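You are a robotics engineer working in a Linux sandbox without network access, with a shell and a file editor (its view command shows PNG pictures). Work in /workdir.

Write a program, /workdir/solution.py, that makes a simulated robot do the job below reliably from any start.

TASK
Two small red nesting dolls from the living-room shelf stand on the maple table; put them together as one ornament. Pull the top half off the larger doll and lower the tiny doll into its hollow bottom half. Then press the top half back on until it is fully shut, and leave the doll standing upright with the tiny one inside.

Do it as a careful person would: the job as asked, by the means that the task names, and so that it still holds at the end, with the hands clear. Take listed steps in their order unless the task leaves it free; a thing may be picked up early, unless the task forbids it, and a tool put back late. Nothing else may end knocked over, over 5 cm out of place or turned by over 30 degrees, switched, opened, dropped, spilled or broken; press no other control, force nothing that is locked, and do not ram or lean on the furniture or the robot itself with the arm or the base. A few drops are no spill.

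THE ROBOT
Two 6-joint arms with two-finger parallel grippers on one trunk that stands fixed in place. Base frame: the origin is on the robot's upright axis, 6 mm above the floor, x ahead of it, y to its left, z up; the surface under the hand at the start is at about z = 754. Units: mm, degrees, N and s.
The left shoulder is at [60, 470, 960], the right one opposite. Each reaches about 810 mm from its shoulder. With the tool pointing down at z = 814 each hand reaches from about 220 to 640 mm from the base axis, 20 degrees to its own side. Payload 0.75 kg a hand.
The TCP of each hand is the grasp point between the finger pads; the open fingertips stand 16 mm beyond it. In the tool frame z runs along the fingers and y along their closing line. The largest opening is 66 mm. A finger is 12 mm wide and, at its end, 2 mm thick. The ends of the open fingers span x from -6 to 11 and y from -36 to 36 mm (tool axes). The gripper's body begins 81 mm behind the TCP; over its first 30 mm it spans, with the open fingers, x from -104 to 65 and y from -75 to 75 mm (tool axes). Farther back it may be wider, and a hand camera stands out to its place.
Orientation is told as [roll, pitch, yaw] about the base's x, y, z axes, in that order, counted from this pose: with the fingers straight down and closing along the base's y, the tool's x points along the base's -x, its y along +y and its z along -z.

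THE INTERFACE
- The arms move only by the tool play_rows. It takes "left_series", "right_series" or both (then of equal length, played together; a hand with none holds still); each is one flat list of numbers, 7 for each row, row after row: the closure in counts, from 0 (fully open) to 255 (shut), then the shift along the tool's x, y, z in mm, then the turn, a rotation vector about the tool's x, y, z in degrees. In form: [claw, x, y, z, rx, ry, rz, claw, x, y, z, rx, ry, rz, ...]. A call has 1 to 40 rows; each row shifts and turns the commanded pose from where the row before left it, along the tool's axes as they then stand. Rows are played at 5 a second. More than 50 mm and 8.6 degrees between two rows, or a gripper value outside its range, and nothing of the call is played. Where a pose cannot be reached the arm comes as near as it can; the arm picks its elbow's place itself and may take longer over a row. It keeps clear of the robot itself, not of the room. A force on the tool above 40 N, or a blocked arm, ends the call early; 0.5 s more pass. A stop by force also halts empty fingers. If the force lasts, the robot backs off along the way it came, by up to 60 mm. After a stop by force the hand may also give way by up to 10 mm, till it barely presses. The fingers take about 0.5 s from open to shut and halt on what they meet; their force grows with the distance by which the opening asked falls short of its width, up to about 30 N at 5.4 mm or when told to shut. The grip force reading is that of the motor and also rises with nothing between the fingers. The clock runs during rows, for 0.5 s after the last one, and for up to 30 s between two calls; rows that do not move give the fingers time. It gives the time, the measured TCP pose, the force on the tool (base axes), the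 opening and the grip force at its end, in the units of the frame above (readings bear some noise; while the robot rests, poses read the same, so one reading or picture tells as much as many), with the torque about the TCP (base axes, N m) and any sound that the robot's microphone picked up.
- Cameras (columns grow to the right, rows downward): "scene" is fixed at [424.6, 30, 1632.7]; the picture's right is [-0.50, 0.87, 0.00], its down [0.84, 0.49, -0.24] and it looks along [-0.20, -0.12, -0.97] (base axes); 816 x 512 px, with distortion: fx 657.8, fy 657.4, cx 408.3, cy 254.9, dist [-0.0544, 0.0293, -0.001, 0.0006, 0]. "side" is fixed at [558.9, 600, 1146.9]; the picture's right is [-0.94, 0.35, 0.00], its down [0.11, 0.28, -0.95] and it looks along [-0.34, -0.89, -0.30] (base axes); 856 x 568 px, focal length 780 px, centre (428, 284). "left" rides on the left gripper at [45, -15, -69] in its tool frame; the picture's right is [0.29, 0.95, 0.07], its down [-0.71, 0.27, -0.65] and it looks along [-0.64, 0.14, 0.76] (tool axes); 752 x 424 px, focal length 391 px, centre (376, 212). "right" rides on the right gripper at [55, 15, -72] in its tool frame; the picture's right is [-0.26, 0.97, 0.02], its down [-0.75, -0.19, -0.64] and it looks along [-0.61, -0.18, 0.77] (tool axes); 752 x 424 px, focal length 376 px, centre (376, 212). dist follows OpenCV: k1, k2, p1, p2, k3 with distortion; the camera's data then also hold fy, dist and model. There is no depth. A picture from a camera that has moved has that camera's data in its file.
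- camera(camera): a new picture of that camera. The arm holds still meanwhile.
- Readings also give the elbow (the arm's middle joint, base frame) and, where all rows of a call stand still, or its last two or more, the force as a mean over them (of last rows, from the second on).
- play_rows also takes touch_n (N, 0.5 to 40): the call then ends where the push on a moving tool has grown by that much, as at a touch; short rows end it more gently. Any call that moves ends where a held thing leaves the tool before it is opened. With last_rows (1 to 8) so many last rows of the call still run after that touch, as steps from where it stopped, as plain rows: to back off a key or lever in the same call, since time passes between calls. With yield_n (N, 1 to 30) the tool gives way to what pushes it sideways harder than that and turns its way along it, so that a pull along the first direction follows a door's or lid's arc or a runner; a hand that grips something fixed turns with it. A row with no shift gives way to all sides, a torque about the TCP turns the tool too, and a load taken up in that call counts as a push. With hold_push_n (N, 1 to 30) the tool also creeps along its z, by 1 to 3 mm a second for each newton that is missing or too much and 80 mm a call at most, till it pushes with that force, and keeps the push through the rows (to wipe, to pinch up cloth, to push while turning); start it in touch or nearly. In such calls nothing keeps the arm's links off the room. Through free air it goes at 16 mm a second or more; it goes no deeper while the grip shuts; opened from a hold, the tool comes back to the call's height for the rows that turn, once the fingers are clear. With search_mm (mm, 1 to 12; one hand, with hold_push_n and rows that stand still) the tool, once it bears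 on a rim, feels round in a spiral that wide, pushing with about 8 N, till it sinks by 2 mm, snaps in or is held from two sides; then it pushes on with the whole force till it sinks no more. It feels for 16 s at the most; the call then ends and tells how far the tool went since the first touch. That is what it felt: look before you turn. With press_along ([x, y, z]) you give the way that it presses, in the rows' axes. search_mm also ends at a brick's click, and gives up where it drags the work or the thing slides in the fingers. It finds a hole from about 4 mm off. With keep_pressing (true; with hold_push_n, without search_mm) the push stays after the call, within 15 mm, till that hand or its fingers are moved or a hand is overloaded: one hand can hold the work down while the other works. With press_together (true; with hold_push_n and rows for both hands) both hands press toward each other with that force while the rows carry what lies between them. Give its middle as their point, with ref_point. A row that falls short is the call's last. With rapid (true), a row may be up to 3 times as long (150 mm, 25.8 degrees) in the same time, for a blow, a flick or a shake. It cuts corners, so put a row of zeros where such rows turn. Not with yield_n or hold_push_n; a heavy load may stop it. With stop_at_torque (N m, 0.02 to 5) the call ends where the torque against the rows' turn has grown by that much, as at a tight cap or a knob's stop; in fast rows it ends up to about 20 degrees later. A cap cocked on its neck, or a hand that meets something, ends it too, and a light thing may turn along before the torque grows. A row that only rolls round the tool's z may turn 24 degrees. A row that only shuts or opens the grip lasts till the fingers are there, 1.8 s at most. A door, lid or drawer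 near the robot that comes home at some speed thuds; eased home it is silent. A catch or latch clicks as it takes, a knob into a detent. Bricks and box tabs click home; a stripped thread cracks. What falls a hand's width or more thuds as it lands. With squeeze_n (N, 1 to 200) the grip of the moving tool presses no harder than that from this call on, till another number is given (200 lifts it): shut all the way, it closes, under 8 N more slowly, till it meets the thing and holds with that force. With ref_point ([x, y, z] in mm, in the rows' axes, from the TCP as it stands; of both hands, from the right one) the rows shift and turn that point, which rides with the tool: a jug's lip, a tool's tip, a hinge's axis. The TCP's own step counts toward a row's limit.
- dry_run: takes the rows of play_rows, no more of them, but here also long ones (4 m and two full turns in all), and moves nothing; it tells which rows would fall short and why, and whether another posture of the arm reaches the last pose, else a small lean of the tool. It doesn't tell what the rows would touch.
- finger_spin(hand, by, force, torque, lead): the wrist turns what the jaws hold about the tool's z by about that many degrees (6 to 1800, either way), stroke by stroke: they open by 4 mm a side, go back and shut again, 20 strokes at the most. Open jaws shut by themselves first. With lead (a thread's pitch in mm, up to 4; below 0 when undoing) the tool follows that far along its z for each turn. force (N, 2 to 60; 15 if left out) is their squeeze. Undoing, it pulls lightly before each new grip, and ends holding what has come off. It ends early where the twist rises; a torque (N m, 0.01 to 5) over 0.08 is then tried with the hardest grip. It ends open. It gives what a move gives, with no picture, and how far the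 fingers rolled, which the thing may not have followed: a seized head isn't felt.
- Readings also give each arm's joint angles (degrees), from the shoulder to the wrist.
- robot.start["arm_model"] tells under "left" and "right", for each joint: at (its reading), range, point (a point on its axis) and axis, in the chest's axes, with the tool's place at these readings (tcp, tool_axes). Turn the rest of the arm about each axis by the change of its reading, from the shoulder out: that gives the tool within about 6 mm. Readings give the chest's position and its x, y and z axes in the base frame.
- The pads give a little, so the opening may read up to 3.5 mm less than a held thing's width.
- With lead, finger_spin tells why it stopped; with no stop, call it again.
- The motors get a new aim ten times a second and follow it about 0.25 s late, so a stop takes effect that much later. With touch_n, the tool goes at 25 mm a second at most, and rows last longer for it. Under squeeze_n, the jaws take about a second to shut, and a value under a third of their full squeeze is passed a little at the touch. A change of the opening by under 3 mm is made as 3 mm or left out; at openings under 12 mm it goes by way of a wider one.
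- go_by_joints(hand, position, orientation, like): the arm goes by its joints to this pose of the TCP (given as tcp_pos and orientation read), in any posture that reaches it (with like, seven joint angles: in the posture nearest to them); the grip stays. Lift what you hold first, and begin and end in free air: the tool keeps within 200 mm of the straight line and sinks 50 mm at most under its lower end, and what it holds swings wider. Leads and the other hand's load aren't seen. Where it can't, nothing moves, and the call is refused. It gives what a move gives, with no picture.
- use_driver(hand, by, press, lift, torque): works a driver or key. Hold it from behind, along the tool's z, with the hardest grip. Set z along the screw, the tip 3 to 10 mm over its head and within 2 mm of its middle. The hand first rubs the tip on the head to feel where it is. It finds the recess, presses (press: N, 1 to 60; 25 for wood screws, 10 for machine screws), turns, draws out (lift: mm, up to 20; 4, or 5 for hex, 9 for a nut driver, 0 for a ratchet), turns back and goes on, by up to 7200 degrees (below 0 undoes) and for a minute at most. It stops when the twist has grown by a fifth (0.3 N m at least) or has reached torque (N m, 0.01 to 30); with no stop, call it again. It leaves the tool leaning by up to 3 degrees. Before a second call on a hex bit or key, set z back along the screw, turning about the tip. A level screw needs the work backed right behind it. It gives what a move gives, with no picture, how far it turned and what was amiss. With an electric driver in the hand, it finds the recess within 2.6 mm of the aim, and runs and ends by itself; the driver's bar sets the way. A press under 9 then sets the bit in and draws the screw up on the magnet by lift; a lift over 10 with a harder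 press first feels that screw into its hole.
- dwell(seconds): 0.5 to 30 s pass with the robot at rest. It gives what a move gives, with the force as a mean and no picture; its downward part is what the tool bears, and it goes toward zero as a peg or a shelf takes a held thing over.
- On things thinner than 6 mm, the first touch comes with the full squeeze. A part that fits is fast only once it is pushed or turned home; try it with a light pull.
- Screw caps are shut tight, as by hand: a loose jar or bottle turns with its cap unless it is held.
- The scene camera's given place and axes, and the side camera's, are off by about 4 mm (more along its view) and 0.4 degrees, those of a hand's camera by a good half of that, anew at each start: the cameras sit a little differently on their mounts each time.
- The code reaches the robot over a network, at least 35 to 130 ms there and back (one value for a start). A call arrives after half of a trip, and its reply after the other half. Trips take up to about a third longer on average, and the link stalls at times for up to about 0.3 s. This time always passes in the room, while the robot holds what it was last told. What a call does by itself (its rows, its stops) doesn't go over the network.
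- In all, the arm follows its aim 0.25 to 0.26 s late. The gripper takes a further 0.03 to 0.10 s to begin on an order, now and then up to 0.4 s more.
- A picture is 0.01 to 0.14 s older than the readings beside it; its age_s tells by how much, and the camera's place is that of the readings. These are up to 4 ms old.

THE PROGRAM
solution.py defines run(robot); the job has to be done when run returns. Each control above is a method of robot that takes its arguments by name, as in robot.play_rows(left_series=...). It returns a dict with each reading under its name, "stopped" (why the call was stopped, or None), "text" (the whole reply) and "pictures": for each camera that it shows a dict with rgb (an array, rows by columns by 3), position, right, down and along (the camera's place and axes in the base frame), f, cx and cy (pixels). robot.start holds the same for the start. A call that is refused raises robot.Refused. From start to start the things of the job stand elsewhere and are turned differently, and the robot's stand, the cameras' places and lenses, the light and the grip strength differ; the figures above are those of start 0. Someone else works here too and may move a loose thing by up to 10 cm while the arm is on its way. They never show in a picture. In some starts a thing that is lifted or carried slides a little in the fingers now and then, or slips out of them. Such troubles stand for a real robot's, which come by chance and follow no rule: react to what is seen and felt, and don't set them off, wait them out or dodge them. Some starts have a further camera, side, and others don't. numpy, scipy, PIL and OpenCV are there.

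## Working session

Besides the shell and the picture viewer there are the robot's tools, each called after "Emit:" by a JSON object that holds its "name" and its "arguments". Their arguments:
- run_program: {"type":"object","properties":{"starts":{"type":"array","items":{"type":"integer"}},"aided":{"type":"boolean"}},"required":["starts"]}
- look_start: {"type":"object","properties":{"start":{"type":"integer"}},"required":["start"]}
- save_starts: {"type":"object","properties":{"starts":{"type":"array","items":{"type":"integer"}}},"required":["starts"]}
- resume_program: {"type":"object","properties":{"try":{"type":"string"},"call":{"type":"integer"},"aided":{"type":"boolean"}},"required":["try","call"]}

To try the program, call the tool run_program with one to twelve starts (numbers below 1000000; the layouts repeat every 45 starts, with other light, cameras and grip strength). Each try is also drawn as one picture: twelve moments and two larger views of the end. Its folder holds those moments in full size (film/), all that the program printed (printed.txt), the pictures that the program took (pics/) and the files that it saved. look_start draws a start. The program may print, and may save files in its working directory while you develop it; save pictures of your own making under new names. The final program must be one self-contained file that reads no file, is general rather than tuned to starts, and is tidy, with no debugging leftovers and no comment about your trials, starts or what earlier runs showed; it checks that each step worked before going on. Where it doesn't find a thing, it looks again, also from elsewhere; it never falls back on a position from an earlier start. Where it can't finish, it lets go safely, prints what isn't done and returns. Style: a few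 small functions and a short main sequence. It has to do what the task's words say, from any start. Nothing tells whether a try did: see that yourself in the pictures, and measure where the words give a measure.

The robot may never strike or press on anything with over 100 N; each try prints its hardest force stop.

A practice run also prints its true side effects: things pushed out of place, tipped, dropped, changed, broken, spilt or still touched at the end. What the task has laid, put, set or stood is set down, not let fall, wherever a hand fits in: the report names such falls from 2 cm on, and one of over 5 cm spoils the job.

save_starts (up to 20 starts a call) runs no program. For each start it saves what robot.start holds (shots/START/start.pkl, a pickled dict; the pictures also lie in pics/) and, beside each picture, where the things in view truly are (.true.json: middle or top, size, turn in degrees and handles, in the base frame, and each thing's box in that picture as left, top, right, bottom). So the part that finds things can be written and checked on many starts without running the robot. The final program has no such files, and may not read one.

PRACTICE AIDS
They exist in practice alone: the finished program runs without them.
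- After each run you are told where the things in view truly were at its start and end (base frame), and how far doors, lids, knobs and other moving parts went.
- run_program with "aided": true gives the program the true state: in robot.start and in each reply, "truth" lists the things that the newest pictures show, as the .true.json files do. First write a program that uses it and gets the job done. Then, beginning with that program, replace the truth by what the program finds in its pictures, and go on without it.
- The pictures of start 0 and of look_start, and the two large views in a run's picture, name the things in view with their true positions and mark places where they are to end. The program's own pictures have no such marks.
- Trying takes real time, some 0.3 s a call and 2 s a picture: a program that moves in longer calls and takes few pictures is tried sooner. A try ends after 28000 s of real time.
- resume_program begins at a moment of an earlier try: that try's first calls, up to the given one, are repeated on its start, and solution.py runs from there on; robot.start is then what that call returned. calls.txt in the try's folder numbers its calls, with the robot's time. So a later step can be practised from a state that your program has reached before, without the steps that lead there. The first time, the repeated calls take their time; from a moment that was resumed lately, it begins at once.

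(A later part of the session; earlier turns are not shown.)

Emit:
{"name": "run_program", "arguments": {"starts": [177,178,179,180,182,183,184,185,186,188,246,258], "aided": true}}

```text
start 177: the program ran to its end; ended at 245 s after 197 calls; force stops 0; side effects: none; picture: runs/089_start177/film.png
truly, at the start (base frame, mm): second smallest nesting doll middle [473.0, 44.0, 777.0], turned 70.0 degrees; smallest nesting doll middle [341.0, 25.0, 781.0], turned -109.0 degrees; top of the second smallest nesting doll middle [473.0, 44.0, 802.0], turned 70.0 degrees; tea timer middle [725.0, 185.0, 826.0], turned 86.0 degrees; tumbler middle [648.0, 382.0, 809.0], turned 144.0 degrees; poetry book middle [615.0, -314.0, 796.0], turned 32.0 degrees; travel book middle [615.0, -314.0, 775.0], turned 45.0 degrees
truly, at the end (base frame, mm): second smallest nesting doll middle [471.0, 47.0, 777.0], turned 66.0 degrees; smallest nesting doll middle [472.0, 46.0, 785.0], turned -124.0 degrees; top of the second smallest nesting doll middle [471.0, 47.0, 802.0], turned 70.0 degrees; poetry book middle [615.0, -314.0, 796.0], turned 32.0 degrees; travel book middle [615.0, -314.0, 775.0], turned 45.0 degrees; tumbler middle [648.0, 382.0, 809.0], turned 144.0 degrees
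pop 69.3; Trouble: the left camera does not show the tiny doll where it should be; snap 210.3; Done: the doll stands shut, with the tiny one inside.

start 178: the program ran to its end; ended at 1166 s after 538 calls; force stops 0; side effects: none; picture: runs/089_start178/film.png
truly, at the start (base frame, mm): second smallest nesting doll middle [445.0, 18.0, 769.0], turned 88.0 degrees; smallest nesting doll middle [485.0, -66.0, 773.0], turned 37.0 degrees; top of the second smallest nesting doll middle [445.0, 18.0, 794.0], turned 88.0 degrees; tea timer middle [674.0, 206.0, 819.0], turned 39.0 degrees; poetry book middle [628.0, -328.0, 789.0], turned 63.0 degrees; tumbler middle [618.0, 355.0, 802.0], turned 99.0 degrees; travel book middle [628.0, -328.0, 768.0], turned 76.0 degrees
truly, at the end (base frame, mm): second smallest nesting doll middle [446.0, 17.0, 769.0], turned 90.0 degrees; smallest nesting doll middle [485.0, -66.0, 773.0], turned 37.0 degrees; top of the second smallest nesting doll middle [446.0, 17.0, 795.0], turned 89.0 degrees; poetry book middle [628.0, -328.0, 789.0], turned 63.0 degrees; travel book middle [628.0, -328.0, 768.0], turned 76.0 degrees; tumbler middle [618.0, 355.0, 802.0], turned 99.0 degrees; tea timer middle [674.0, 206.0, 819.0], turned 39.0 degrees; mug middle [635.0, 455.0, 804.0], turned -161.0 degrees
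om half is nowhere to be seen; Trouble: the bottom half is nowhere to be seen; Trouble: the bottom half is nowhere to be seen; Trouble: the bottom half is nowhere to be seen; Trouble: the bottom half is nowhere to be seen; Trouble: the bottom half is nowhere to be seen; Trouble: the bottom half is nowhere to be seen; Trouble: the bottom half is nowhere to be seen; Not done: the tiny doll is not inside the larger one.

start 179: the program ran to its end; ended at 241 s after 191 calls; force stops 0; side effects: none; picture: runs/089_start179/film.png
truly, at the start (base frame, mm): second smallest nesting doll middle [476.0, 67.0, 766.0], turned 108.0 degrees; smallest nesting doll middle [497.0, -44.0, 770.0], turned 145.0 degrees; top of the second smallest nesting doll middle [476.0, 67.0, 791.0], turned 108.0 degrees; tumbler middle [600.0, 348.0, 798.0], turned 114.0 degrees
truly, at the end (base frame, mm): second smallest nesting doll middle [480.0, 63.0, 766.0], turned 107.0 degrees; smallest nesting doll middle [479.0, 64.0, 773.0], turned 139.0 degrees; top of the second smallest nesting doll middle [480.0, 63.0, 791.0], turned 110.0 degrees; tumbler middle [600.0, 348.0, 798.0], turned 114.0 degrees; poetry book middle [618.0, -273.0, 785.0], turned 83.0 degrees; travel book middle [618.0, -273.0, 764.0], turned 96.0 degrees; tea timer middle [702.0, 238.0, 815.0], turned 49.0 degrees
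pop 72.4; snap 210.8; Done: the doll stands shut, with the tiny one inside.

start 180: the program ran to its end; ended at 244 s after 211 calls; force stops 0; side effects: none; picture: runs/089_start180/film.png
truly, at the start (base frame, mm): second smallest nesting doll middle [480.0, -5.0, 769.0], turned 69.0 degrees; smallest nesting doll middle [337.0, -116.0, 774.0], turned 68.0 degrees; top of the second smallest nesting doll middle [480.0, -5.0, 797.0], turned 69.0 degrees; poetry book middle [628.0, -303.0, 787.0], turned 65.0 degrees; travel book middle [628.0, -303.0, 766.0], turned 77.0 degrees
truly, at the end (base frame, mm): second smallest nesting doll middle [481.0, -7.0, 769.0], turned 74.0 degrees; smallest nesting doll middle [480.0, -6.0, 778.0], turned 10.0 degrees; top of the second smallest nesting doll middle [481.0, -7.0, 797.0], turned 71.0 degrees; poetry book middle [628.0, -303.0, 787.0], turned 65.0 degrees; travel book middle [628.0, -303.0, 766.0], turned 77.0 degrees; tumbler middle [672.0, 242.0, 800.0], turned 128.0 degrees
pop 68.7; snap 214.6; Done: the doll stands shut, with the tiny one inside.

start 182: the program ran to its end; ended at 220 s after 186 calls; force stops 0; side effects: none; picture: runs/089_start182/film.png
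truly, at the start (base frame, mm): second smallest nesting doll middle [408.0, 71.0, 772.0], turned 102.0 degrees; smallest nesting doll middle [292.0, -84.0, 777.0], turned 177.0 degrees; top of the second smallest nesting doll middle [408.0, 71.0, 800.0], turned 102.0 degrees; poetry book middle [551.0, -196.0, 791.0], turned 114.0 degrees; tumbler middle [496.0, 428.0, 804.0], turned 148.0 degrees; travel book middle [551.0, -196.0, 770.0], turned 127.0 degrees; tea timer middle [654.0, 300.0, 820.0], turned 82.0 degrees
truly, at the end (base frame, mm): second smallest nesting doll middle [406.0, 69.0, 772.0], turned 99.0 degrees; smallest nesting doll middle [407.0, 69.0, 781.0], turned 178.0 degrees; top of the second smallest nesting doll middle [406.0, 69.0, 800.0], turned 99.0 degrees; tumbler middle [496.0, 428.0, 804.0], turned 148.0 degrees; poetry book middle [551.0, -196.0, 791.0], turned 114.0 degrees; travel book middle [551.0, -196.0, 770.0], turned 127.0 degrees; tea timer middle [654.0, 300.0, 820.0], turned 82.0 degrees; mug middle [590.0, 479.0, 805.0], turned -112.0 degrees; napkin middle [580.0, -515.0, 759.0], its own corners [[688.0, -609.0, 758.0], [688.0, -603.0, 759.0], [680.0, -605.0, 760.0], [677.0, -608.0, 762.0]], 26% lying open
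pop 72.9; snap 186.5; Done: the doll stands shut, with the tiny one inside.

start 183: the program ran to its end; ended at 191 s after 170 calls; force stops 0; side effects: none; picture: runs/089_start183/film.png
truly, at the start (base frame, mm): second smallest nesting doll middle [439.0, 79.0, 765.0], turned 104.0 degrees; smallest nesting doll middle [330.0, 89.0, 769.0], turned -172.0 degrees; top of the second smallest nesting doll middle [439.0, 79.0, 791.0], turned 104.0 degrees; poetry book middle [625.0, -229.0, 784.0], turned 37.0 degrees; travel book middle [625.0, -229.0, 763.0], turned 50.0 degrees; tumbler middle [527.0, 443.0, 797.0], turned 49.0 degrees
truly, at the end (base frame, mm): second smallest nesting doll middle [438.0, 81.0, 765.0], turned 106.0 degrees; smallest nesting doll middle [436.0, 81.0, 773.0], turned -170.0 degrees; top of the second smallest nesting doll middle [438.0, 81.0, 791.0], turned 106.0 degrees; tumbler middle [527.0, 443.0, 797.0], turned 49.0 degrees; poetry book middle [625.0, -229.0, 784.0], turned 37.0 degrees; travel book middle [625.0, -229.0, 763.0], turned 50.0 degrees; tea timer middle [674.0, 345.0, 814.0], turned 103.0 degrees
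pop 60.1; snap 161.9; Done: the doll stands shut, with the tiny one inside.

start 184: the program ran to its end; ended at 223 s after 160 calls; force stops 0; side effects: none; picture: runs/089_start184/film.png
truly, at the start (base frame, mm): second smallest nesting doll middle [442.0, 8.0, 766.0], turned 79.0 degrees; smallest nesting doll middle [458.0, -85.0, 770.0], turned -151.0 degrees; top of the second smallest nesting doll middle [442.0, 8.0, 791.0], turned 79.0 degrees; tea timer middle [671.0, 129.0, 815.0], turned 90.0 degrees
truly, at the end (base frame, mm): second smallest nesting doll middle [442.0, 6.0, 766.0], turned 77.0 degrees; smallest nesting doll middle [442.0, 5.0, 774.0], turned -148.0 degrees; top of the second smallest nesting doll middle [442.0, 6.0, 791.0], turned 83.0 degrees; poetry book middle [620.0, -387.0, 785.0], turned 89.0 degrees; travel book middle [620.0, -387.0, 764.0], turned 102.0 degrees; tumbler middle [660.0, 329.0, 798.0], turned 32.0 degrees; tea timer middle [671.0, 129.0, 815.0], turned 90.0 degrees
pop 61.2; snap 191.5; Done: the doll stands shut, with the tiny one inside.

start 185: the program ran to its end; ended at 614 s after 433 calls; force stops 0; side effects: nesting doll was pushed out of place; picture: runs/089_start185/film.png
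truly, at the start (base frame, mm): second smallest nesting doll middle [446.0, 92.0, 780.0], turned 103.0 degrees; smallest nesting doll middle [366.0, 51.0, 785.0], turned 51.0 degrees; top of the second smallest nesting doll middle [446.0, 92.0, 808.0], turned 103.0 degrees; poetry book middle [632.0, -234.0, 798.0], turned 49.0 degrees; travel book middle [632.0, -234.0, 777.0], turned 62.0 degrees
truly, at the end (base frame, mm): second smallest nesting doll middle [423.0, 54.0, 780.0], turned -130.0 degrees; smallest nesting doll middle [422.0, 55.0, 789.0], turned 172.0 degrees; top of the second smallest nesting doll middle [423.0, 54.0, 808.0], turned 41.0 degrees; tea timer middle [637.0, 326.0, 828.0], turned 46.0 degrees; poetry book middle [632.0, -234.0, 798.0], turned 49.0 degrees; travel book middle [632.0, -234.0, 777.0], turned 62.0 degrees; tumbler middle [628.0, 419.0, 811.0], turned 40.0 degrees; mug middle [581.0, 539.0, 813.0], turned -163.0 degrees
pop 68.6; Trouble: stopped in row 5 (right hand): the held thing left the tool; Trouble: the top half had fallen over; Trouble: the top half had fallen over; Trouble: the top half had fallen over; snap 559.1; Done: the doll stands shut, with the tiny one inside.

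start 186: the program ran to its end; ended at 227 s after 197 calls; force stops 0; side effects: none; picture: runs/089_start186/film.png
truly, at the start (base frame, mm): second smallest nesting doll middle [473.0, 72.0, 766.0], turned 84.0 degrees; smallest nesting doll middle [381.0, 7.0, 770.0], turned -143.0 degrees; top of the second smallest nesting doll middle [473.0, 72.0, 793.0], turned 84.0 degrees; poetry book middle [618.0, -256.0, 784.0], turned 119.0 degrees; travel book middle [618.0, -256.0, 763.0], turned 132.0 degrees; tumbler middle [575.0, 430.0, 797.0], turned 47.0 degrees
truly, at the end (base frame, mm): second smallest nesting doll middle [473.0, 71.0, 766.0], turned 83.0 degrees; smallest nesting doll middle [474.0, 71.0, 774.0], turned -145.0 degrees; top of the second smallest nesting doll middle [473.0, 71.0, 793.0], turned 86.0 degrees; tumbler middle [575.0, 430.0, 797.0], turned 47.0 degrees; poetry book middle [618.0, -256.0, 784.0], turned 119.0 degrees; travel book middle [618.0, -256.0, 763.0], turned 132.0 degrees
pop 67.4; snap 194.8; Done: the doll stands shut, with the tiny one inside.

start 188: the program ran to its end; ended at 236 s after 202 calls; force stops 0; side effects: none; picture: runs/089_start188/film.png
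truly, at the start (base frame, mm): second smallest nesting doll middle [439.0, -27.0, 768.0], turned 79.0 degrees; smallest nesting doll middle [306.0, -121.0, 773.0], turned 137.0 degrees; top of the second smallest nesting doll middle [439.0, -27.0, 796.0], turned 79.0 degrees; poetry book middle [563.0, -354.0, 787.0], turned 102.0 degrees; travel book middle [563.0, -354.0, 766.0], turned 115.0 degrees; tumbler middle [633.0, 266.0, 800.0], turned 124.0 degrees; tea timer middle [692.0, 147.0, 816.0], turned 87.0 degrees; mug middle [605.0, 411.0, 801.0], turned 175.0 degrees; teaspoon middle [711.0, 297.0, 761.0], turned 106.0 degrees; napkin middle [562.0, -620.0, 756.0], its own corners [[664.0, -720.0, 754.0], [665.0, -714.0, 756.0], [657.0, -716.0, 757.0], [654.0, -719.0, 758.0]], 26% lying open
truly, at the end (base frame, mm): second smallest nesting doll middle [443.0, -30.0, 768.0], turned 77.0 degrees; smallest nesting doll middle [442.0, -29.0, 777.0], turned 103.0 degrees; poetry book middle [563.0, -354.0, 787.0], turned 102.0 degrees; top of the second smallest nesting doll middle [443.0, -30.0, 796.0], turned 76.0 degrees; travel book middle [563.0, -354.0, 766.0], turned 115.0 degrees; tumbler middle [633.0, 266.0, 800.0], turned 124.0 degrees; mug middle [605.0, 411.0, 801.0], turned 175.0 degrees; mug middle [574.0, 530.0, 801.0], turned 169.0 degrees
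pop 62.2; Trouble: the right camera does not show the tiny doll where it should be; snap 205.2; Done: the doll stands shut, with the tiny one inside.

start 246: the program ran to its end; ended at 314 s after 257 calls; force stops 0; side effects: none; picture: runs/089_start246/film.png
truly, at the start (base frame, mm): second smallest nesting doll middle [524.0, -723.0, 777.0], turned 52.0 degrees; smallest nesting doll middle [461.0, -798.0, 781.0], turned 155.0 degrees; top of the second smallest nesting doll middle [524.0, -723.0, 805.0], turned 52.0 degrees
truly, at the end (base frame, mm): second smallest nesting doll middle [523.0, -725.0, 777.0], turned 42.0 degrees; smallest nesting doll middle [523.0, -726.0, 785.0], turned 156.0 degrees
Trouble: the top did not come off; pop 149.0; snap 294.0; Done: the doll stands shut, with the tiny one inside.

start 258: the program ran to its end; ended at 240 s after 182 calls; force stops 0; side effects: none; picture: runs/089_start258/film.png
truly, at the start (base frame, mm): second smallest nesting doll middle [573.0, -672.0, 778.0], turned 48.0 degrees; smallest nesting doll middle [570.0, -616.0, 782.0], turned 149.0 degrees; top of the second smallest nesting doll middle [573.0, -672.0, 806.0], turned 48.0 degrees
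truly, at the end (base frame, mm): second smallest nesting doll middle [571.0, -669.0, 778.0], turned 49.0 degrees; smallest nesting doll middle [569.0, -669.0, 787.0], turned -158.0 degrees
pop 57.1; snap 220.0; Done: the doll stands shut, with the tiny one inside.
```

```bash
cd /workdir && ./L 89.178 | head -90
```

```text
 > find larger doll tiny doll
 survey [485 -73 15] [448 10 23] lar [447 10] tin [484 -72]
 plan 1.7 right [447.6 10.3 760.0] 80 -85
 > take right larger doll [447.6 10.3 760.0] 80
 caliper right 28.4 H 50.9
 caliper right 28.8 H 51.6
 light larger doll -0.7
 HEARD pop 35.9
 took H 51.6 w 27.7 bias [4.9 2.7 0.5]
Trouble: the fingers have gripped the seam
 > recover
 > seek_cup
Trouble: the bottom half is nowhere to be seen
 > recover
 > seek_cup
Trouble: the bottom half is nowhere to be seen
 > recover
 > seek_cup
Trouble: the bottom half is nowhere to be seen
 > recover
 > seek_cup
Trouble: the bottom half is nowhere to be seen
 > recover
 > seek_cup
Trouble: the bottom half is nowhere to be seen
 > recover
 > seek_cup
Trouble: the bottom half is nowhere to be seen
 > recover
 > seek_cup
Trouble: the bottom half is nowhere to be seen
 > recover
 > seek_cup
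Trouble: the bottom half is nowhere to be seen
 > recover
 > seek_cup
Trouble: the bottom half is nowhere to be seen
 > recover
 > seek_cup
Trouble: the bottom half is nowhere to be seen
 > recover
 > seek_cup
Trouble: the bottom half is nowhere to be seen
 > recover
 > seek_cup
Trouble: the bottom half is nowhere to be seen
 > recover
 > seek_cup
Trouble: the bottom half is nowhere to be seen
 > recover
 > seek_cup
Trouble: the bottom half is nowhere to be seen
 > recover
 > seek_cup
 > recover
 > seek_cup
 > recover
 > seek_cup
Not done: the tiny doll is not inside the larger one.
```

```bash
cd /workdir && ./L 89.185
```

```text
 > find larger doll tiny doll
 survey [446 93 25] [367 51 16] [620 -295 28] lar [446 92] tin [366 51]
 plan 1.4 right [446.3 92.7 760.0] 80 -85
 > take right larger doll [446.3 92.7 760.0] 80
 caliper right 32.7 H 58.4
 caliper right 33.3 H 59.4
 light larger doll -1.2
 took H 59.4 w 31.8 bias [-6.0 1.2 1.5]
 > take left larger doll [446.3 92.7 760.0] -85
 light larger doll 0.0
 took H 59.4 w 33.0 bias [-6.0 -7.3 7.5]
 > pull
 HEARD pop 68.6
 H [-0.6 -0.5 12.2] [0 0] 0.61 0.57 W [0.2 0.7 11.3] [0 1] 0.93 0.62 = [-0.4 -0.7 12.1] sec[444,93,781]/0 sma[366,51,785]/0 top[443,93,821]/1
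 survey
 > set_down [524.3 47.7 760.0] 65
 > carry [518.2 48.9 761.5] 65 48
Trouble: stopped in row 5 (right hand): the held thing left the tool; the commanded pose is now the measured one
 > recover
 > find tiny doll
 survey [366 52 16] [502 22 21] tin [366 51] top [501 22]
 > take right tiny doll [366.4 51.6 760.0] 85
 light tiny doll -2.0
 took H 59.4 w 19.2 bias [-4.7 2.4 2.3]
 > bring 18
 > carry [443.9 46.8 762.4] 80 46.8
 H [-1.8 -52.2 18.1] [-4 1] 0.83 0.62 W [2.9 -51.4 18.3] [-1 0] 0.86 0.77 = [0.1 -55.3 19.6] sec[444,93,781]/0 sma[445,44,828]/1 top[507,17,778]/106
 > hover 8 1.5
 H [2.1 5.5 16.9] [-5 0] 0.63 0.59 W [0.6 7.1 16.7] [-2 1] 0.82 0.60 = [1.2 6.9 16.7] sec[444,93,781]/0 sma[445,101,828]/1 top[507,17,778]/106
 H [-0.8 -1.2 7.8] [-3 1] 0.74 0.60 W [-1.0 -0.4 7.7] [-1 1] 0.81 0.81 = [-1.0 -0.5 7.7] sec[444,93,781]/0 sma[443,93,819]/1 top[507,17,778]/106
 sink room 13.0 short -0.1
 head 0.15
 > find top half
 survey [508 26 13] top [507 26]
 > take right top half [507.8 26.3 760.0] 70
 > stand_up top half
 lying 8.0 left 180 54 azimuth 136.21440789862248
 light top half -0.6
Trouble: the top half had fallen over
 > recover
 > seek_cup
 head 0.35
 > find top half
 survey [445 94 17] [447 -34 20] top [447 -34]
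 > take left top half [447.1 -34.3 760.0] -5
 > stand_up top half
 lying 8.0 left 180 54 azimuth 135.25055145117014
 light top half -0.3
Trouble: the top half had fallen over
 > recover
 > seek_cup
 head 0.33
 > find top half
 survey [445 94 17] [371 -40 19] top [370 -40]
 > take left top half [370.7 -40.1 760.0] 0
 > stand_up top half
 lying 0.2 left 0 126 azimuth 138.5848368178873
 light top half -0.3
 > set_down [351.7 18.5 760.0] 0
 > carry [345.7 11.2 767.5] 0 48
Trouble: the top half had fallen over
 > recover
 > seek_cup
 head 0.35
 > find top half
 survey [334 4 23] [445 94 17] top [333 3]
 > take left top half [333.7 3.7 760.0] -20
 light top half -1.2
 took H 59.4 w 31.8 bias [13.2 4.2 6.9]
 > carry [432.4 166.5 756.2] -90 48
 > take right bottom half [459.5 119.0 760.0] 75
 light bottom half 0.3
 took H 59.4 w 33.0 bias [-21.2 -22.2 2.8]
 > bring 24
 > carry [444.9 142.9 756.2] -90 46.8
 H [1.8 58.8 9.3] [-1 1] 0.78 0.65 W [9.1 23.5 -8.9] [0 0] 0.91 0.23 = [1.4 57.0 9.3] sec[443,93,780]/0 sma[445,93,789]/0 top[447,149,819]/1
 > hover 21 2.5
 H [3.8 -2.7 26.2] [-2 0] 0.74 0.61 W [2.9 -3.9 26.6] [0 1] 0.86 0.66 = [3.0 -4.0 26.1] sec[443,93,780]/0 sma[445,93,789]/0 top[447,89,835]/1
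 H [0.8 1.6 21.1] [-2 1] 0.76 0.61 W [0.2 0.1 21.8] [2 2] 0.86 0.68 = [0.2 -0.3 21.2] sec[443,93,780]/0 sma[445,93,789]/0 top[444,92,830]/1
 > hover 9 2.5
 H [1.4 2.9 21.4] [-1 1] 0.69 0.63 W [0.2 0.2 21.8] [2 2] 0.88 0.69 = [0.2 -0.1 21.2] sec[443,93,780]/0 sma[445,93,789]/0 top[444,92,830]/1
 H [0.2 2.7 7.6] [-3 1] 0.76 0.67 W [-0.7 2.9 10.3] [0 1] 0.95 0.57 = [-0.7 -0.2 8.3] sec[443,93,780]/0 sma[445,93,789]/0 top[443,93,816]/2
 > hover 5.6 0.8
 H [-0.1 2.1 7.8] [-2 2] 0.76 0.71 W [-0.6 1.1 9.0] [1 2] 0.94 0.61 = [-0.7 0.1 8.1] sec[443,93,780]/0 sma[445,93,789]/0 top[443,93,816]/2
 H [0.2 1.3 5.9] [-2 1] 0.68 0.71 W [-0.3 0.4 7.0] [3 1] 0.90 0.62 = [-0.3 -0.4 6.2] sec[443,93,780]/0 sma[445,93,789]/0 top[443,92,815]/2
 > press 15
 H [0.8 1.6 3.3] [0 1] 0.72 0.64 W [0.3 -1.1 3.6] [5 3] 0.91 0.60 = [0.1 -0.7 3.5] sec[443,93,780]/0 sma[445,93,789]/0 top[443,91,812]/2
 H [0.6 2.7 2.4] [0 1] 0.74 0.67 W [-0.0 0.6 1.9] [2 -1] 0.84 0.63 = [-0.0 1.2 2.3] sec[443,92,780]/0 sma[444,92,789]/0 top[443,92,811]/3
 HEARD snap 559.1
 > set_down [446.3 92.7 760.0] 40
 > carry [426.9 62.9 763.6] 40 58
Done: the doll stands shut,with the tiny one inside.
```

```bash
cd /workdir && diff src_084/5_job.py src/5_job.py; ls runs/089_start185; grep -il 'out of place' runs/*/printed.txt runs/*/calls.txt 2>/dev/null | head; ls *.md *.txt 2>/dev/null
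```

```text
16,24d15
< def face(arm, place, heading):
<     """Brings the open hand near a place, so that its camera shows it."""
<     if strain(arm, place, heading, WORKER_PITCH) > 100:
<         raise Trouble(f"the {arm.name} hand cannot reach {place.round()}")
<     R = attitude(heading, 66)
<     arm.open()
<     arm.go(place + arm.bias + turn("z", heading) @ (-80, 0, 80) - R @ TIP, R)
< 
< 
56a48,50
>     def missed(self, part, place):
>         return sum(what is part and norm(place - where) < 20 for what, where in self.misses)
> 
60,61c54,55
<         moved = norm(place - self.places.get(part, place))
<         missed = sum(what is part and norm(place - where) < 20 for what, where in self.misses)
---
>         before = self.places.get(part, place)
>         moved = norm(place - before) / (3 if self.missed(part, before) else 1)
64c58
<         return min(odd_size, 3) + np.sqrt(moved / 20) + 2 * missed + on_book + 9 * remote
---
>         return min(odd_size, 3) + np.sqrt(moved / 20) + 2 * self.missed(part, place) + on_book + 9 * remote
100a95,103
>     def face(self, arm, part, place, heading):
>         """Brings the open hand near a part's place, so that its camera shows it."""
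>         if strain(arm, place, heading, WORKER_PITCH) > 100:
>             self.misses.append((part, place))
>             raise Trouble(f"the {arm.name} hand cannot reach {place.round()}")
>         R = attitude(heading, 66)
>         arm.open()
>         arm.go(place + arm.bias + turn("z", heading) @ (-80, 0, 80) - R @ TIP, R)
> 
104c107
<         face(arm, place, heading)
---
>         self.face(arm, part, place, heading)
180a184,185
>             if arm is self.worker:
>                 grip = grip._replace(height=grip.height - 1.5)
223c228
<         """Lifts the worker's load and brings it over a place as this arm reads it."""
---
>         """Brings the worker's load over a place as this arm reads it, at least so far above it."""
225,226c230,232
<         arm.reach(arm.pos + (place[2] + lift - arm.load.p[2]) * UP, arm.axes, 4)
<         arm.go(*self.upright(place + lift * UP, heading), 20)
---
>         z = max(place[2] + lift, arm.load.p[2])
>         arm.reach(arm.pos + (z - arm.load.p[2]) * UP, arm.axes, 4)
>         arm.go(*self.upright(np.r_[place[:2], z], heading), 20)
274a281
>         arm.failures.append((place, bearing + swing))
276c283,284
<         self.grasp(arm, part, fit, grip, [((25, 0, -110), 0, 6, 40), ((12, 0, -45), 0, 4, 20)] + APPROACH[1:])
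---
>         self.grasp(arm, part, fit, grip, [((25, 0, -110), 0, 40, 40), ((12, 0, -45), 0, 10, 20)] + APPROACH[1:])
>         arm.failures.pop()
278c286
<         arm.reach(rest + 45 * UP, lay, 4)
---
>         arm.reach(rest + 35 * UP, lay, 4)
290c298
<             arm.go(p + 45 * UP, R, 15)
---
>             arm.go(p + 35 * UP, R, 15)
341c349
<         self.adopt(make_plan(self.arms, place, None if self.nested else self.places[TINY]))
---
>         self.adopt(make_plan(self.arms, place, None if self.nested else self.places[TINY], was_joined))
363c371
<         """Has the worker take a part. If that is awkward, the holder first leaves the cup."""
---
>         """Has the worker take a part. If that is awkward, the holder leaves the cup meanwhile."""
372a381
>             self.face_cup(plan.place, plan.heading)
374,378c383,404
<         if not self.holder.part:
<             self.cup = Fit(0, plan.place + self.worker.bias, self.worker.tilt)
<             if not plan.alone:
<                 self.carry(self.cup.p - turn("z", plan.heading) @ (70, 0, 0), plan.heading, 48)
<                 self.take(self.holder, CUP, plan.place, plan.holder_heading)
---
>         if not self.holder.part and not plan.alone:
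>             self.carry(self.cup.p - turn("z", plan.heading) @ (70, 0, 0), plan.heading, 48)
>             self.take(self.holder, CUP, plan.place, plan.holder_heading)
> 
>     def face_cup(self, place, heading):
>         """Has the worker see where the cup stands. Tells whether it is clearly there."""
>         self.face(self.worker, CUP, place, heading)
>         guess = Fit(0.5, place + self.worker.bias, self.worker.tilt)
>         self.cup = best([guess, self.worker.look().fit(CUP, self.size, guess.p, guess.R, 30, rise=25)])
>         return self.cup.score > GOOD_FIT
> 
>     def seek_cup(self):
>         """Looks for the cup at its place and round it, and stands it up if it lies."""
>         arm = self.worker
>         for place in around(self.places[CUP], 90, [60]):
>             try:
>                 self.cup = self.look_at(arm, CUP, place, self.heading_for(CUP, place)[1])
>             except Trouble:
>                 continue
>             self.places[CUP] = np.r_[(self.cup.p - arm.bias)[:2], USUAL_TABLE]
>             return self.require_standing(arm, CUP, self.cup)
>         raise Trouble("the bottom half is nowhere to be seen")
389c415,416
<     def tiny_in_cup(self):
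---
>     def check_nested(self):
>         """Sees whether the tiny doll's head shows above the open cup."""
391c418,419
<         return view.shows_head(raised(cup, SEAM * self.size + 7).p)
---
>         self.nested, self.places[TINY] = view.shows_head(raised(cup, SEAM * self.size + 7).p), self.places[CUP]
>         self.note_halves(apart=True)
405c433,434
<             sightings.append((far, far.fit(part, self.size, far_cup.p + across @ gap, across @ load.R, 5), far_cup))
---
>             far_load = far.fit(part, self.size, far_cup.p + across @ gap, across @ load.R, doubt - 5)
>             sightings.append((far, far_load, far_cup))
437a467
>         self.places[arm.part], arm.bias = self.plan.place, self.cup.p - self.plan.place
439d468
<         self.places[arm.part] = self.plan.place
457a487,489
>             if arm.width < width - 5:
>                 arm.let_go(7)
>                 raise Trouble("the fingers have slid off the top")
508,509c540,541
<         """Presses the top down, harder and harder, until it snaps, or from the least force on
<         until it looks shut or proves to sit on the lip. Tells how far off it ended."""
---
>         """Presses the top down, harder and harder, until it snaps or is askew, or from the least
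>         force on until it looks shut or proves to sit on the lip. Tells how far off it ended."""
515c547,548
<             if self.joined or force >= least and not 0.7 < miss[2] < LIP * self.size - 0.5:
---
>             askew = norm(miss[:2]) > (2 if miss[2] > 1.8 else 3.5)
>             if self.joined or askew or force >= least and not 0.7 < miss[2] < LIP * self.size - 0.5:
518c551
<         if not self.joined and arm.tip_height < 1.5:
---
>         if not self.joined and not askew and arm.tip_height < 1.5:
523c556,557
<         return norm(self.worker.load.p - raised(self.cup, SEAM * self.size).p) < 5
---
>         gap = self.worker.load.p - raised(self.cup, SEAM * self.size).p
>         return norm(gap * [1.4, 1.4, 1]) < 5
556c590
<                 self.nested = self.tiny_in_cup()
---
>                 self.check_nested()
561d594
<         self.note_halves(apart=True)
581c614,615
<             descent[:2] = np.clip(descent[:2] - 0.4 * self.press(least_force)[:2], -1.5, 1.5)
---
>             miss = np.clip(self.press(least_force), -2, 2)
>             descent[:2] = np.clip(descent[:2] - 0.4 * miss[:2], -1.5, 1.5)
616a651,654
>     def dismiss_holder(self):
>         self.holder.let_go()
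>         stand_by(self.holder)
> 
621,622c659
<             self.holder.let_go()
<             stand_by(self.holder)
---
>             self.dismiss_holder()
636,638c673,675
<         if not self.holder.part:
<             face(self.worker, place, self.heading_for(part, place)[1])
<             self.cup = Fit(0, place + self.worker.bias, self.worker.tilt)
---
>         if self.holder.part and self.watch()[1].score <= FAIR_FIT:
>             self.dismiss_holder()
>         seen = self.holder.part or self.face_cup(place, self.heading_for(part, place)[1])
643,644d679
<         if not covered and TINY in here:
<             self.nested = self.tiny_in_cup()
645a681,684
>         if not covered and not seen:
>             self.seek_cup()
>         if not covered and (self.nested or TINY in here):
>             self.check_nested()
648,650c687,688
<         elif afresh or covered or cup.score <= FAIR_FIT:
<             self.holder.let_go()
<             stand_by(self.holder)
---
>         elif afresh or covered:
>             self.dismiss_holder()
calls.txt
film
film.png
log.pkl
log.txt
pics
printed.txt
solution.py
```

View /workdir/runs/089_start185/film.png

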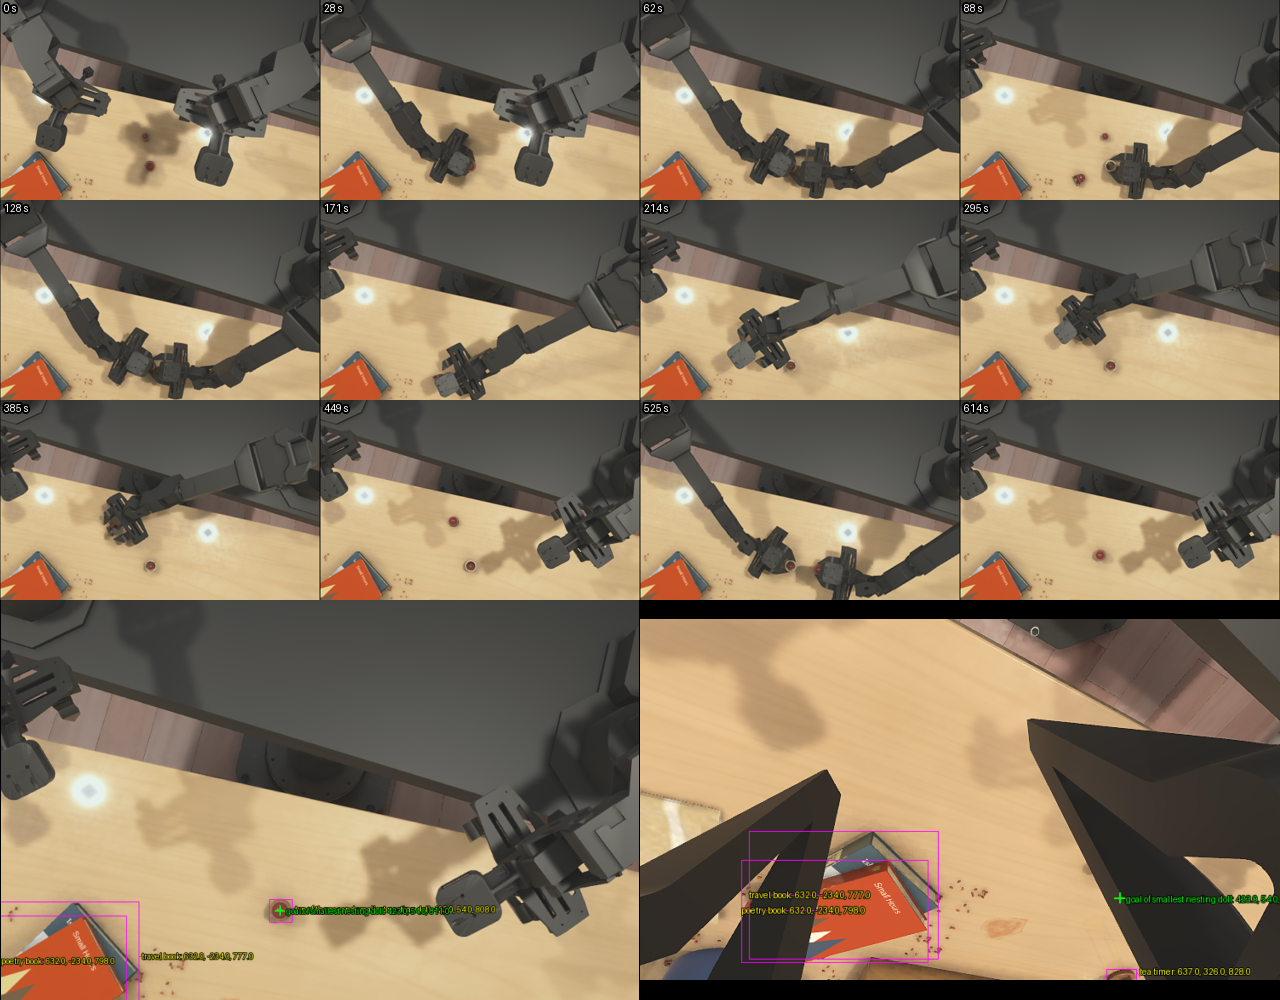

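```bash
cd /workdir && ./L 89.185 'had fallen over' 2000 | grep -E 'pic|fit bottom|seek|face|Trouble' | grep -B1 -E 'fit bottom|seek|Trouble' | grep -v '^--' | cut -c1-130 | head -70
```

```text
Trouble: the top half had fallen over
 . pic 44 sec[443,93,780]/0 sma[445,93,789]/0 top[451,-41,778]/106
 . fit bottom half 0.59 [455.6 107.1 762.4] moved [15.3 21.7 -5.0] tilt [3.0 -0.8] H 59.4
 . pic 45 sec[443,93,780]/0 sma[445,93,789]/0 top[451,-41,778]/106
 > seek_cup
 . pic 46 sec[443,93,780]/0 sma[445,93,789]/0 top[451,-41,778]/106
 . fit bottom half 0.60 [455.8 107.1 761.7] moved [15.5 21.8 -5.8] tilt [2.6 -0.6] H 59.4
 . fit bottom half 0.60 [441.3 107.8 773.1] moved [15.6 22.5 -12.1] tilt [2.4 79.3] H 59.4
 . fit bottom half 0.53 [442.2 102.2 772.9] moved [14.5 24.2 -12.4] tilt [-12.3 78.0] H 59.4
 . fit bottom half 0.48 [455.3 93.2 773.2] moved [22.2 20.6 -12.1] tilt [-50.4 67.5] H 59.4
 . fit bottom half 0.40 [452.8 90.0 778.6] moved [12.3 19.3 -6.7] tilt [-59.9 62.4] H 59.4
 . fit bottom half 0.30 [479.0 96.9 768.6] moved [31.2 24.3 -16.7] tilt [-86.9 44.7] H 59.4
 . fit bottom half 0.42 [456.3 100.6 786.4] moved [3.2 22.5 1.2] tilt [-110.2 17.8] H 59.4
 . fit bottom half 0.44 [473.6 108.3 771.3] moved [18.6 22.9 -13.9] tilt [115.4 5.4] H 59.4
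 . fit bottom half 0.38 [451.1 105.0 790.2] moved [-1.9 12.2 4.9] tilt [111.2 14.0] H 59.4
 . fit bottom half 0.33 [450.5 111.2 787.8] moved [2.8 13.1 2.5] tilt [97.1 35.2] H 59.4
 . fit bottom half 0.40 [450.3 120.2 779.5] moved [10.0 20.1 -5.8] tilt [53.9 65.4] H 59.4
 . fit bottom half 0.53 [433.6 114.8 784.1] moved [0.6 16.7 -1.2] tilt [41.8 69.5] H 59.4
 . fit bottom half 0.59 [441.0 108.2 773.4] moved [13.3 15.6 -11.8] tilt [3.7 79.2] H 59.4
 . pic 49 sec[443,93,780]/0 sma[445,93,789]/0 top[451,-41,778]/106
 . fit bottom half 0.65 [432.7 96.3 755.7] moved [-23.1 -10.8 -11.7] tilt [1.9 0.7] H 59.4
 . pic 55 sec[443,93,780]/0 sma[445,93,789]/0 top[451,-41,778]/106
Trouble: the top half had fallen over
 . pic 57 sec[443,93,780]/0 sma[445,93,789]/0 top[374,-47,778]/106
 . fit bottom half 0.60 [453.7 106.8 760.6] moved [-2.1 -0.3 -6.9] tilt [3.0 -0.6] H 59.4
 . pic 58 sec[443,93,780]/0 sma[445,93,789]/0 top[374,-47,778]/106
 > seek_cup
 . pic 59 sec[443,93,780]/0 sma[445,93,789]/0 top[374,-47,778]/106
 . fit bottom half 0.56 [452.4 107.0 761.1] moved [-3.4 -0.1 -6.4] tilt [2.8 -0.9] H 59.4
 . fit bottom half 0.59 [440.7 110.1 770.2] moved [-0.5 3.0 -15.1] tilt [9.5 79.0] H 59.4
 . fit bottom half 0.53 [440.0 102.6 770.3] moved [-3.2 2.9 -15.0] tilt [-9.8 77.9] H 59.4
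 . fit bottom half 0.49 [451.2 91.7 774.1] moved [2.6 -2.7 -11.2] tilt [-46.8 69.5] H 59.4
 . fit bottom half 0.40 [437.5 91.0 784.5] moved [-18.5 -1.5 -0.8] tilt [-61.2 63.5] H 59.4
 . fit bottom half 0.33 [456.8 91.8 775.8] moved [-6.5 -2.6 -9.4] tilt [-75.2 54.4] H 59.4
 . fit bottom half 0.41 [470.2 98.8 772.9] moved [1.6 -1.0 -12.4] tilt [-102.8 22.7] H 59.4
 . fit bottom half 0.40 [461.9 105.4 781.0] moved [-8.7 -1.8 -4.2] tilt [-118.7 2.9] H 59.4
 . fit bottom half 0.44 [473.4 115.0 770.7] moved [4.8 0.5 -14.6] tilt [101.7 24.6] H 59.4
 . fit bottom half 0.30 [437.0 121.4 801.8] moved [-26.2 1.5 16.5] tilt [89.0 39.5] H 59.4
 . fit bottom half 0.35 [449.3 120.7 778.0] moved [-6.5 -1.1 -7.3] tilt [53.8 65.4] H 59.4
 . fit bottom half 0.45 [448.9 120.1 771.0] moved [0.4 0.3 -14.2] tilt [44.2 69.9] H 59.4
 . fit bottom half 0.60 [440.6 110.3 770.4] moved [-2.6 -4.1 -14.9] tilt [10.1 79.0] H 59.4
 . pic 60 sec[443,93,780]/0 sma[445,93,789]/0 top[374,-47,778]/106
 . fit bottom half 0.64 [452.5 107.3 761.3] moved [0.0 0.3 0.2] tilt [3.7 -1.0] H 59.4
 . pic 62 sec[443,93,780]/0 sma[445,93,789]/0 top[374,-47,778]/106
 . fit bottom half 0.63 [432.7 96.1 756.3] moved [-19.7 -10.9 -11.2] tilt [1.7 0.9] H 59.4
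 . pic 69 sec[443,93,780]/0 sma[445,93,789]/0 top[339,4,830]/17
Trouble: the top half had fallen over
 . pic 71 sec[443,93,780]/0 sma[445,93,789]/0 top[332,2,782]/0
 . fit bottom half 0.54 [453.7 107.4 761.0] moved [0.7 4.6 -13.5] tilt [2.3 -1.2] H 59.4
 . pic 72 sec[443,93,780]/0 sma[445,93,789]/0 top[332,2,782]/0
 > seek_cup
 . pic 73 sec[443,93,780]/0 sma[445,93,789]/0 top[332,2,782]/0
 . fit bottom half 0.58 [454.1 107.5 760.6] moved [1.0 4.6 -13.9] tilt [2.3 -1.2] H 59.4
 . fit bottom half 0.41 [434.9 109.9 776.3] moved [-3.5 7.2 -16.1] tilt [6.0 79.3] H 59.4
 . fit bottom half 0.44 [435.7 97.8 775.1] moved [-4.6 2.4 -17.3] tilt [-18.8 79.5] H 59.4
 . fit bottom half 0.44 [445.1 94.4 775.4] moved [-0.6 4.3 -16.9] tilt [-45.4 68.7] H 59.4
 . fit bottom half 0.37 [452.5 91.2 774.9] moved [-0.6 3.0 -17.4] tilt [-60.3 63.3] H 59.4
 . fit bottom half 0.38 [442.2 91.4 782.4] moved [-18.2 1.2 -10.0] tilt [-75.8 53.5] H 59.4
 . fit bottom half 0.42 [463.2 102.4 778.1] moved [-2.6 6.9 -14.2] tilt [-108.1 19.3] H 59.4
 . fit bottom half 0.40 [469.3 106.3 775.5] moved [1.5 3.4 -16.8] tilt [-119.7 0.3] H 59.4
 . fit bottom half 0.47 [470.1 115.4 775.3] moved [4.4 5.2 -17.0] tilt [100.3 24.1] H 59.4
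 . fit bottom half 0.30 [449.1 122.9 786.3] moved [-11.2 7.4 -6.1] tilt [86.3 45.7] H 59.4
 . fit bottom half 0.45 [451.8 121.4 776.7] moved [-1.3 3.9 -15.6] tilt [55.2 65.0] H 59.4
 . fit bottom half 0.45 [432.7 117.1 784.0] moved [-13.0 1.6 -8.4] tilt [46.5 69.0] H 59.4
 . fit bottom half 0.32 [412.6 106.9 798.2] moved [-27.8 -3.2 5.9] tilt [16.2 76.9] H 59.4
 . pic 76 sec[443,93,780]/0 sma[445,93,789]/0 top[332,2,782]/0
 . fit bottom half 0.59 [432.4 96.5 756.2] moved [-21.6 -10.9 -18.3] tilt [1.4 1.1] H 59.4
 . pic 81 sec[443,93,780]/0 sma[445,93,789]/0 top[428,173,817]/4
 . fit bottom half 0.76 [442.6 94.1 759.3] moved [-13.0 -32.8 1.1] tilt [-1.0 -0.7] H 59.4
 . pic 82 sec[443,93,780]/0 sma[445,93,789]/0 top[428,173,817]/4
```

```bash
cd /workdir && ./L 89.178 'gripped the seam' 60 | grep -v ' \. [lr] ' | cut -c1-130 | head -30; ./L 89.178 'take right' 200 | grep -E 'fit|light|calip|pic|HEARD' | head -40 | cut -c1-130
```

```text
Trouble: the fingers have gripped the seam
 > recover
 . pic 11 sec[446,17,769]/0 sma[485,-66,773]/0 top[446,17,794]/0
 . pic 12 sec[446,17,769]/0 sma[485,-66,773]/0 top[446,17,795]/0
 . fit bottom half 0.46 [479.5 23.4 748.6] moved [27.0 10.4 -11.8] tilt [1.5 -2.6] H 51.6
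 . pic 13 sec[446,17,769]/0 sma[485,-66,773]/0 top[446,17,795]/0
 . fit bottom half 0.46 [479.5 23.4 748.7] moved [27.0 10.4 -11.7] tilt [1.5 -2.7] H 51.6
 . fit top half 0.00 [478.4 22.8 772.9] moved [0.0 0.0 0.0] tilt [1.5 -2.7] H 51.6
 > seek_cup
 . pic 14 sec[446,17,769]/0 sma[485,-66,773]/0 top[446,17,795]/0
 . fit bottom half 0.49 [478.3 23.4 748.5] moved [25.7 10.4 -12.0] tilt [1.6 -2.4] H 51.6
 . fit bottom half 0.53 [424.5 25.5 772.7] moved [-15.4 12.5 -3.2] tilt [3.6 78.9] H 51.6
 . fit bottom half 0.46 [452.6 14.8 758.5] moved [11.1 8.1 -17.4] tilt [-26.0 75.2] H 51.6
 . fit bottom half 0.44 [466.5 11.8 764.0] moved [20.3 9.8 -12.0] tilt [-40.7 71.2] H 51.6
 . fit bottom half 0.39 [460.5 12.5 773.4] moved [7.9 12.3 -2.5] tilt [-53.5 64.0] H 51.6
 . fit bottom half 0.34 [476.5 9.4 768.0] moved [17.6 7.4 -7.9] tilt [-82.0 43.5] H 51.6
 . fit bottom half 0.53 [487.9 22.1 764.9] moved [24.3 15.4 -11.0] tilt [-111.7 2.2] H 51.6
 . fit bottom half 0.54 [488.4 22.3 764.7] moved [23.0 9.3 -11.2] tilt [-113.0 1.3] H 51.6
 . fit bottom half 0.42 [486.6 23.4 766.0] moved [23.0 4.0 -9.9] tilt [114.3 2.9] H 51.6
 . fit bottom half 0.33 [477.0 36.7 768.0] moved [18.1 12.6 -8.0] tilt [83.3 46.0] H 51.6
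 . fit bottom half 0.43 [458.8 34.1 776.5] moved [6.2 8.3 0.6] tilt [59.6 63.9] H 51.6
 . fit bottom half 0.41 [469.1 32.2 759.7] moved [22.9 8.1 -16.2] tilt [32.3 75.7] H 51.6
 . fit bottom half 0.54 [422.1 28.0 772.2] moved [-19.5 8.6 -3.7] tilt [8.8 79.9] H 51.6
 . pic 15 sec[446,17,769]/0 sma[485,-66,773]/0 top[446,17,795]/0
 . fit bottom half 0.28 [453.7 46.9 747.7] moved [-58.8 33.9 -12.8] tilt [0.3 -0.0] H 51.6
 . fit bottom half 0.34 [446.3 25.8 773.5] moved [-53.5 12.7 -2.5] tilt [-4.2 80.4] H 51.6
 . fit bottom half 0.32 [457.5 12.4 783.9] moved [-44.0 5.8 8.0] tilt [-12.7 78.4] H 51.6
 . fit bottom half 0.32 [455.1 7.2 771.0] moved [-51.1 5.2 -4.9] tilt [-53.8 64.5] H 51.6
 . fit bottom half 0.37 [459.7 11.5 770.8] moved [-52.8 11.2 -5.1] tilt [-63.2 59.5] H 51.6
 . fit bottom half 0.31 [460.8 10.0 771.8] moved [-58.1 8.1 -4.1] tilt [-66.2 58.0] H 51.6
 . pic 3 sec[445,18,769]/0 sma[485,-66,773]/0 top[445,18,794]/0
 . fit larger doll 0.78 [454.8 37.0 753.8] moved [7.2 26.8 -6.2] tilt [2.0 -0.9] H 55.0
 . pic 4 sec[445,18,769]/0 sma[485,-66,773]/0 top[445,18,794]/0
 . fit larger doll 0.81 [451.8 26.6 757.2] moved [-3.0 -10.5 3.4] tilt [2.9 -1.0] H 55.0
 . pic 5 sec[445,18,769]/0 sma[485,-66,773]/0 top[445,18,794]/0
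 . fit larger doll 0.81 [453.4 17.4 757.0] moved [1.5 -9.2 -0.2] tilt [0.6 -0.4] H 55.0
 . pic 6 sec[445,18,769]/0 sma[485,-66,773]/0 top[445,18,794]/0
 . fit larger doll 0.81 [453.3 18.4 757.6] moved [-0.1 1.1 0.6] tilt [0.5 -0.6] H 55.0
 caliper right 28.4 H 50.9
 . pic 7 sec[446,18,769]/0 sma[485,-66,773]/0 top[446,18,794]/0
 . fit larger doll 0.82 [452.5 11.5 760.7] moved [-0.8 -6.9 3.1] tilt [0.4 -0.6] H 50.9
 . pic 8 sec[446,18,769]/0 sma[485,-66,773]/0 top[446,18,794]/0
 . fit larger doll 0.81 [453.0 11.4 761.2] moved [0.5 -0.1 0.4] tilt [0.4 -0.7] H 50.9
 caliper right 28.8 H 51.6
 . pic 9 sec[446,17,769]/0 sma[485,-66,773]/0 top[446,17,794]/0
 . fit larger doll 0.81 [452.9 12.0 760.3] moved [-0.0 0.5 -0.8] tilt [0.5 -0.7] H 51.6
 . pic 10 sec[446,17,769]/0 sma[485,-66,773]/0 top[446,17,794]/0
 . fit larger doll 0.79 [452.5 13.0 760.5] moved [-0.4 1.0 0.1] tilt [1.2 -0.7] H 51.6
 light larger doll -0.7
 HEARD pop 35.9
 . pic 11 sec[446,17,769]/0 sma[485,-66,773]/0 top[446,17,794]/0
 . pic 12 sec[446,17,769]/0 sma[485,-66,773]/0 top[446,17,795]/0
 . fit bottom half 0.46 [479.5 23.4 748.6] moved [27.0 10.4 -11.8] tilt [1.5 -2.6] H 51.6
 . pic 13 sec[446,17,769]/0 sma[485,-66,773]/0 top[446,17,795]/0
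 . fit bottom half 0.46 [479.5 23.4 748.7] moved [27.0 10.4 -11.7] tilt [1.5 -2.7] H 51.6
 . fit top half 0.00 [478.4 22.8 772.9] moved [0.0 0.0 0.0] tilt [1.5 -2.7] H 51.6
 . pic 14 sec[446,17,769]/0 sma[485,-66,773]/0 top[446,17,795]/0
 . fit bottom half 0.49 [478.3 23.4 748.5] moved [25.7 10.4 -12.0] tilt [1.6 -2.4] H 51.6
 . fit bottom half 0.53 [424.5 25.5 772.7] moved [-15.4 12.5 -3.2] tilt [3.6 78.9] H 51.6
 . fit bottom half 0.46 [452.6 14.8 758.5] moved [11.1 8.1 -17.4] tilt [-26.0 75.2] H 51.6
 . fit bottom half 0.44 [466.5 11.8 764.0] moved [20.3 9.8 -12.0] tilt [-40.7 71.2] H 51.6
 . fit bottom half 0.39 [460.5 12.5 773.4] moved [7.9 12.3 -2.5] tilt [-53.5 64.0] H 51.6
 . fit bottom half 0.34 [476.5 9.4 768.0] moved [17.6 7.4 -7.9] tilt [-82.0 43.5] H 51.6
 . fit bottom half 0.53 [487.9 22.1 764.9] moved [24.3 15.4 -11.0] tilt [-111.7 2.2] H 51.6
 . fit bottom half 0.54 [488.4 22.3 764.7] moved [23.0 9.3 -11.2] tilt [-113.0 1.3] H 51.6
 . fit bottom half 0.42 [486.6 23.4 766.0] moved [23.0 4.0 -9.9] tilt [114.3 2.9] H 51.6
 . fit bottom half 0.33 [477.0 36.7 768.0] moved [18.1 12.6 -8.0] tilt [83.3 46.0] H 51.6
 . fit bottom half 0.43 [458.8 34.1 776.5] moved [6.2 8.3 0.6] tilt [59.6 63.9] H 51.6
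 . fit bottom half 0.41 [469.1 32.2 759.7] moved [22.9 8.1 -16.2] tilt [32.3 75.7] H 51.6
 . fit bottom half 0.54 [422.1 28.0 772.2] moved [-19.5 8.6 -3.7] tilt [8.8 79.9] H 51.6
```

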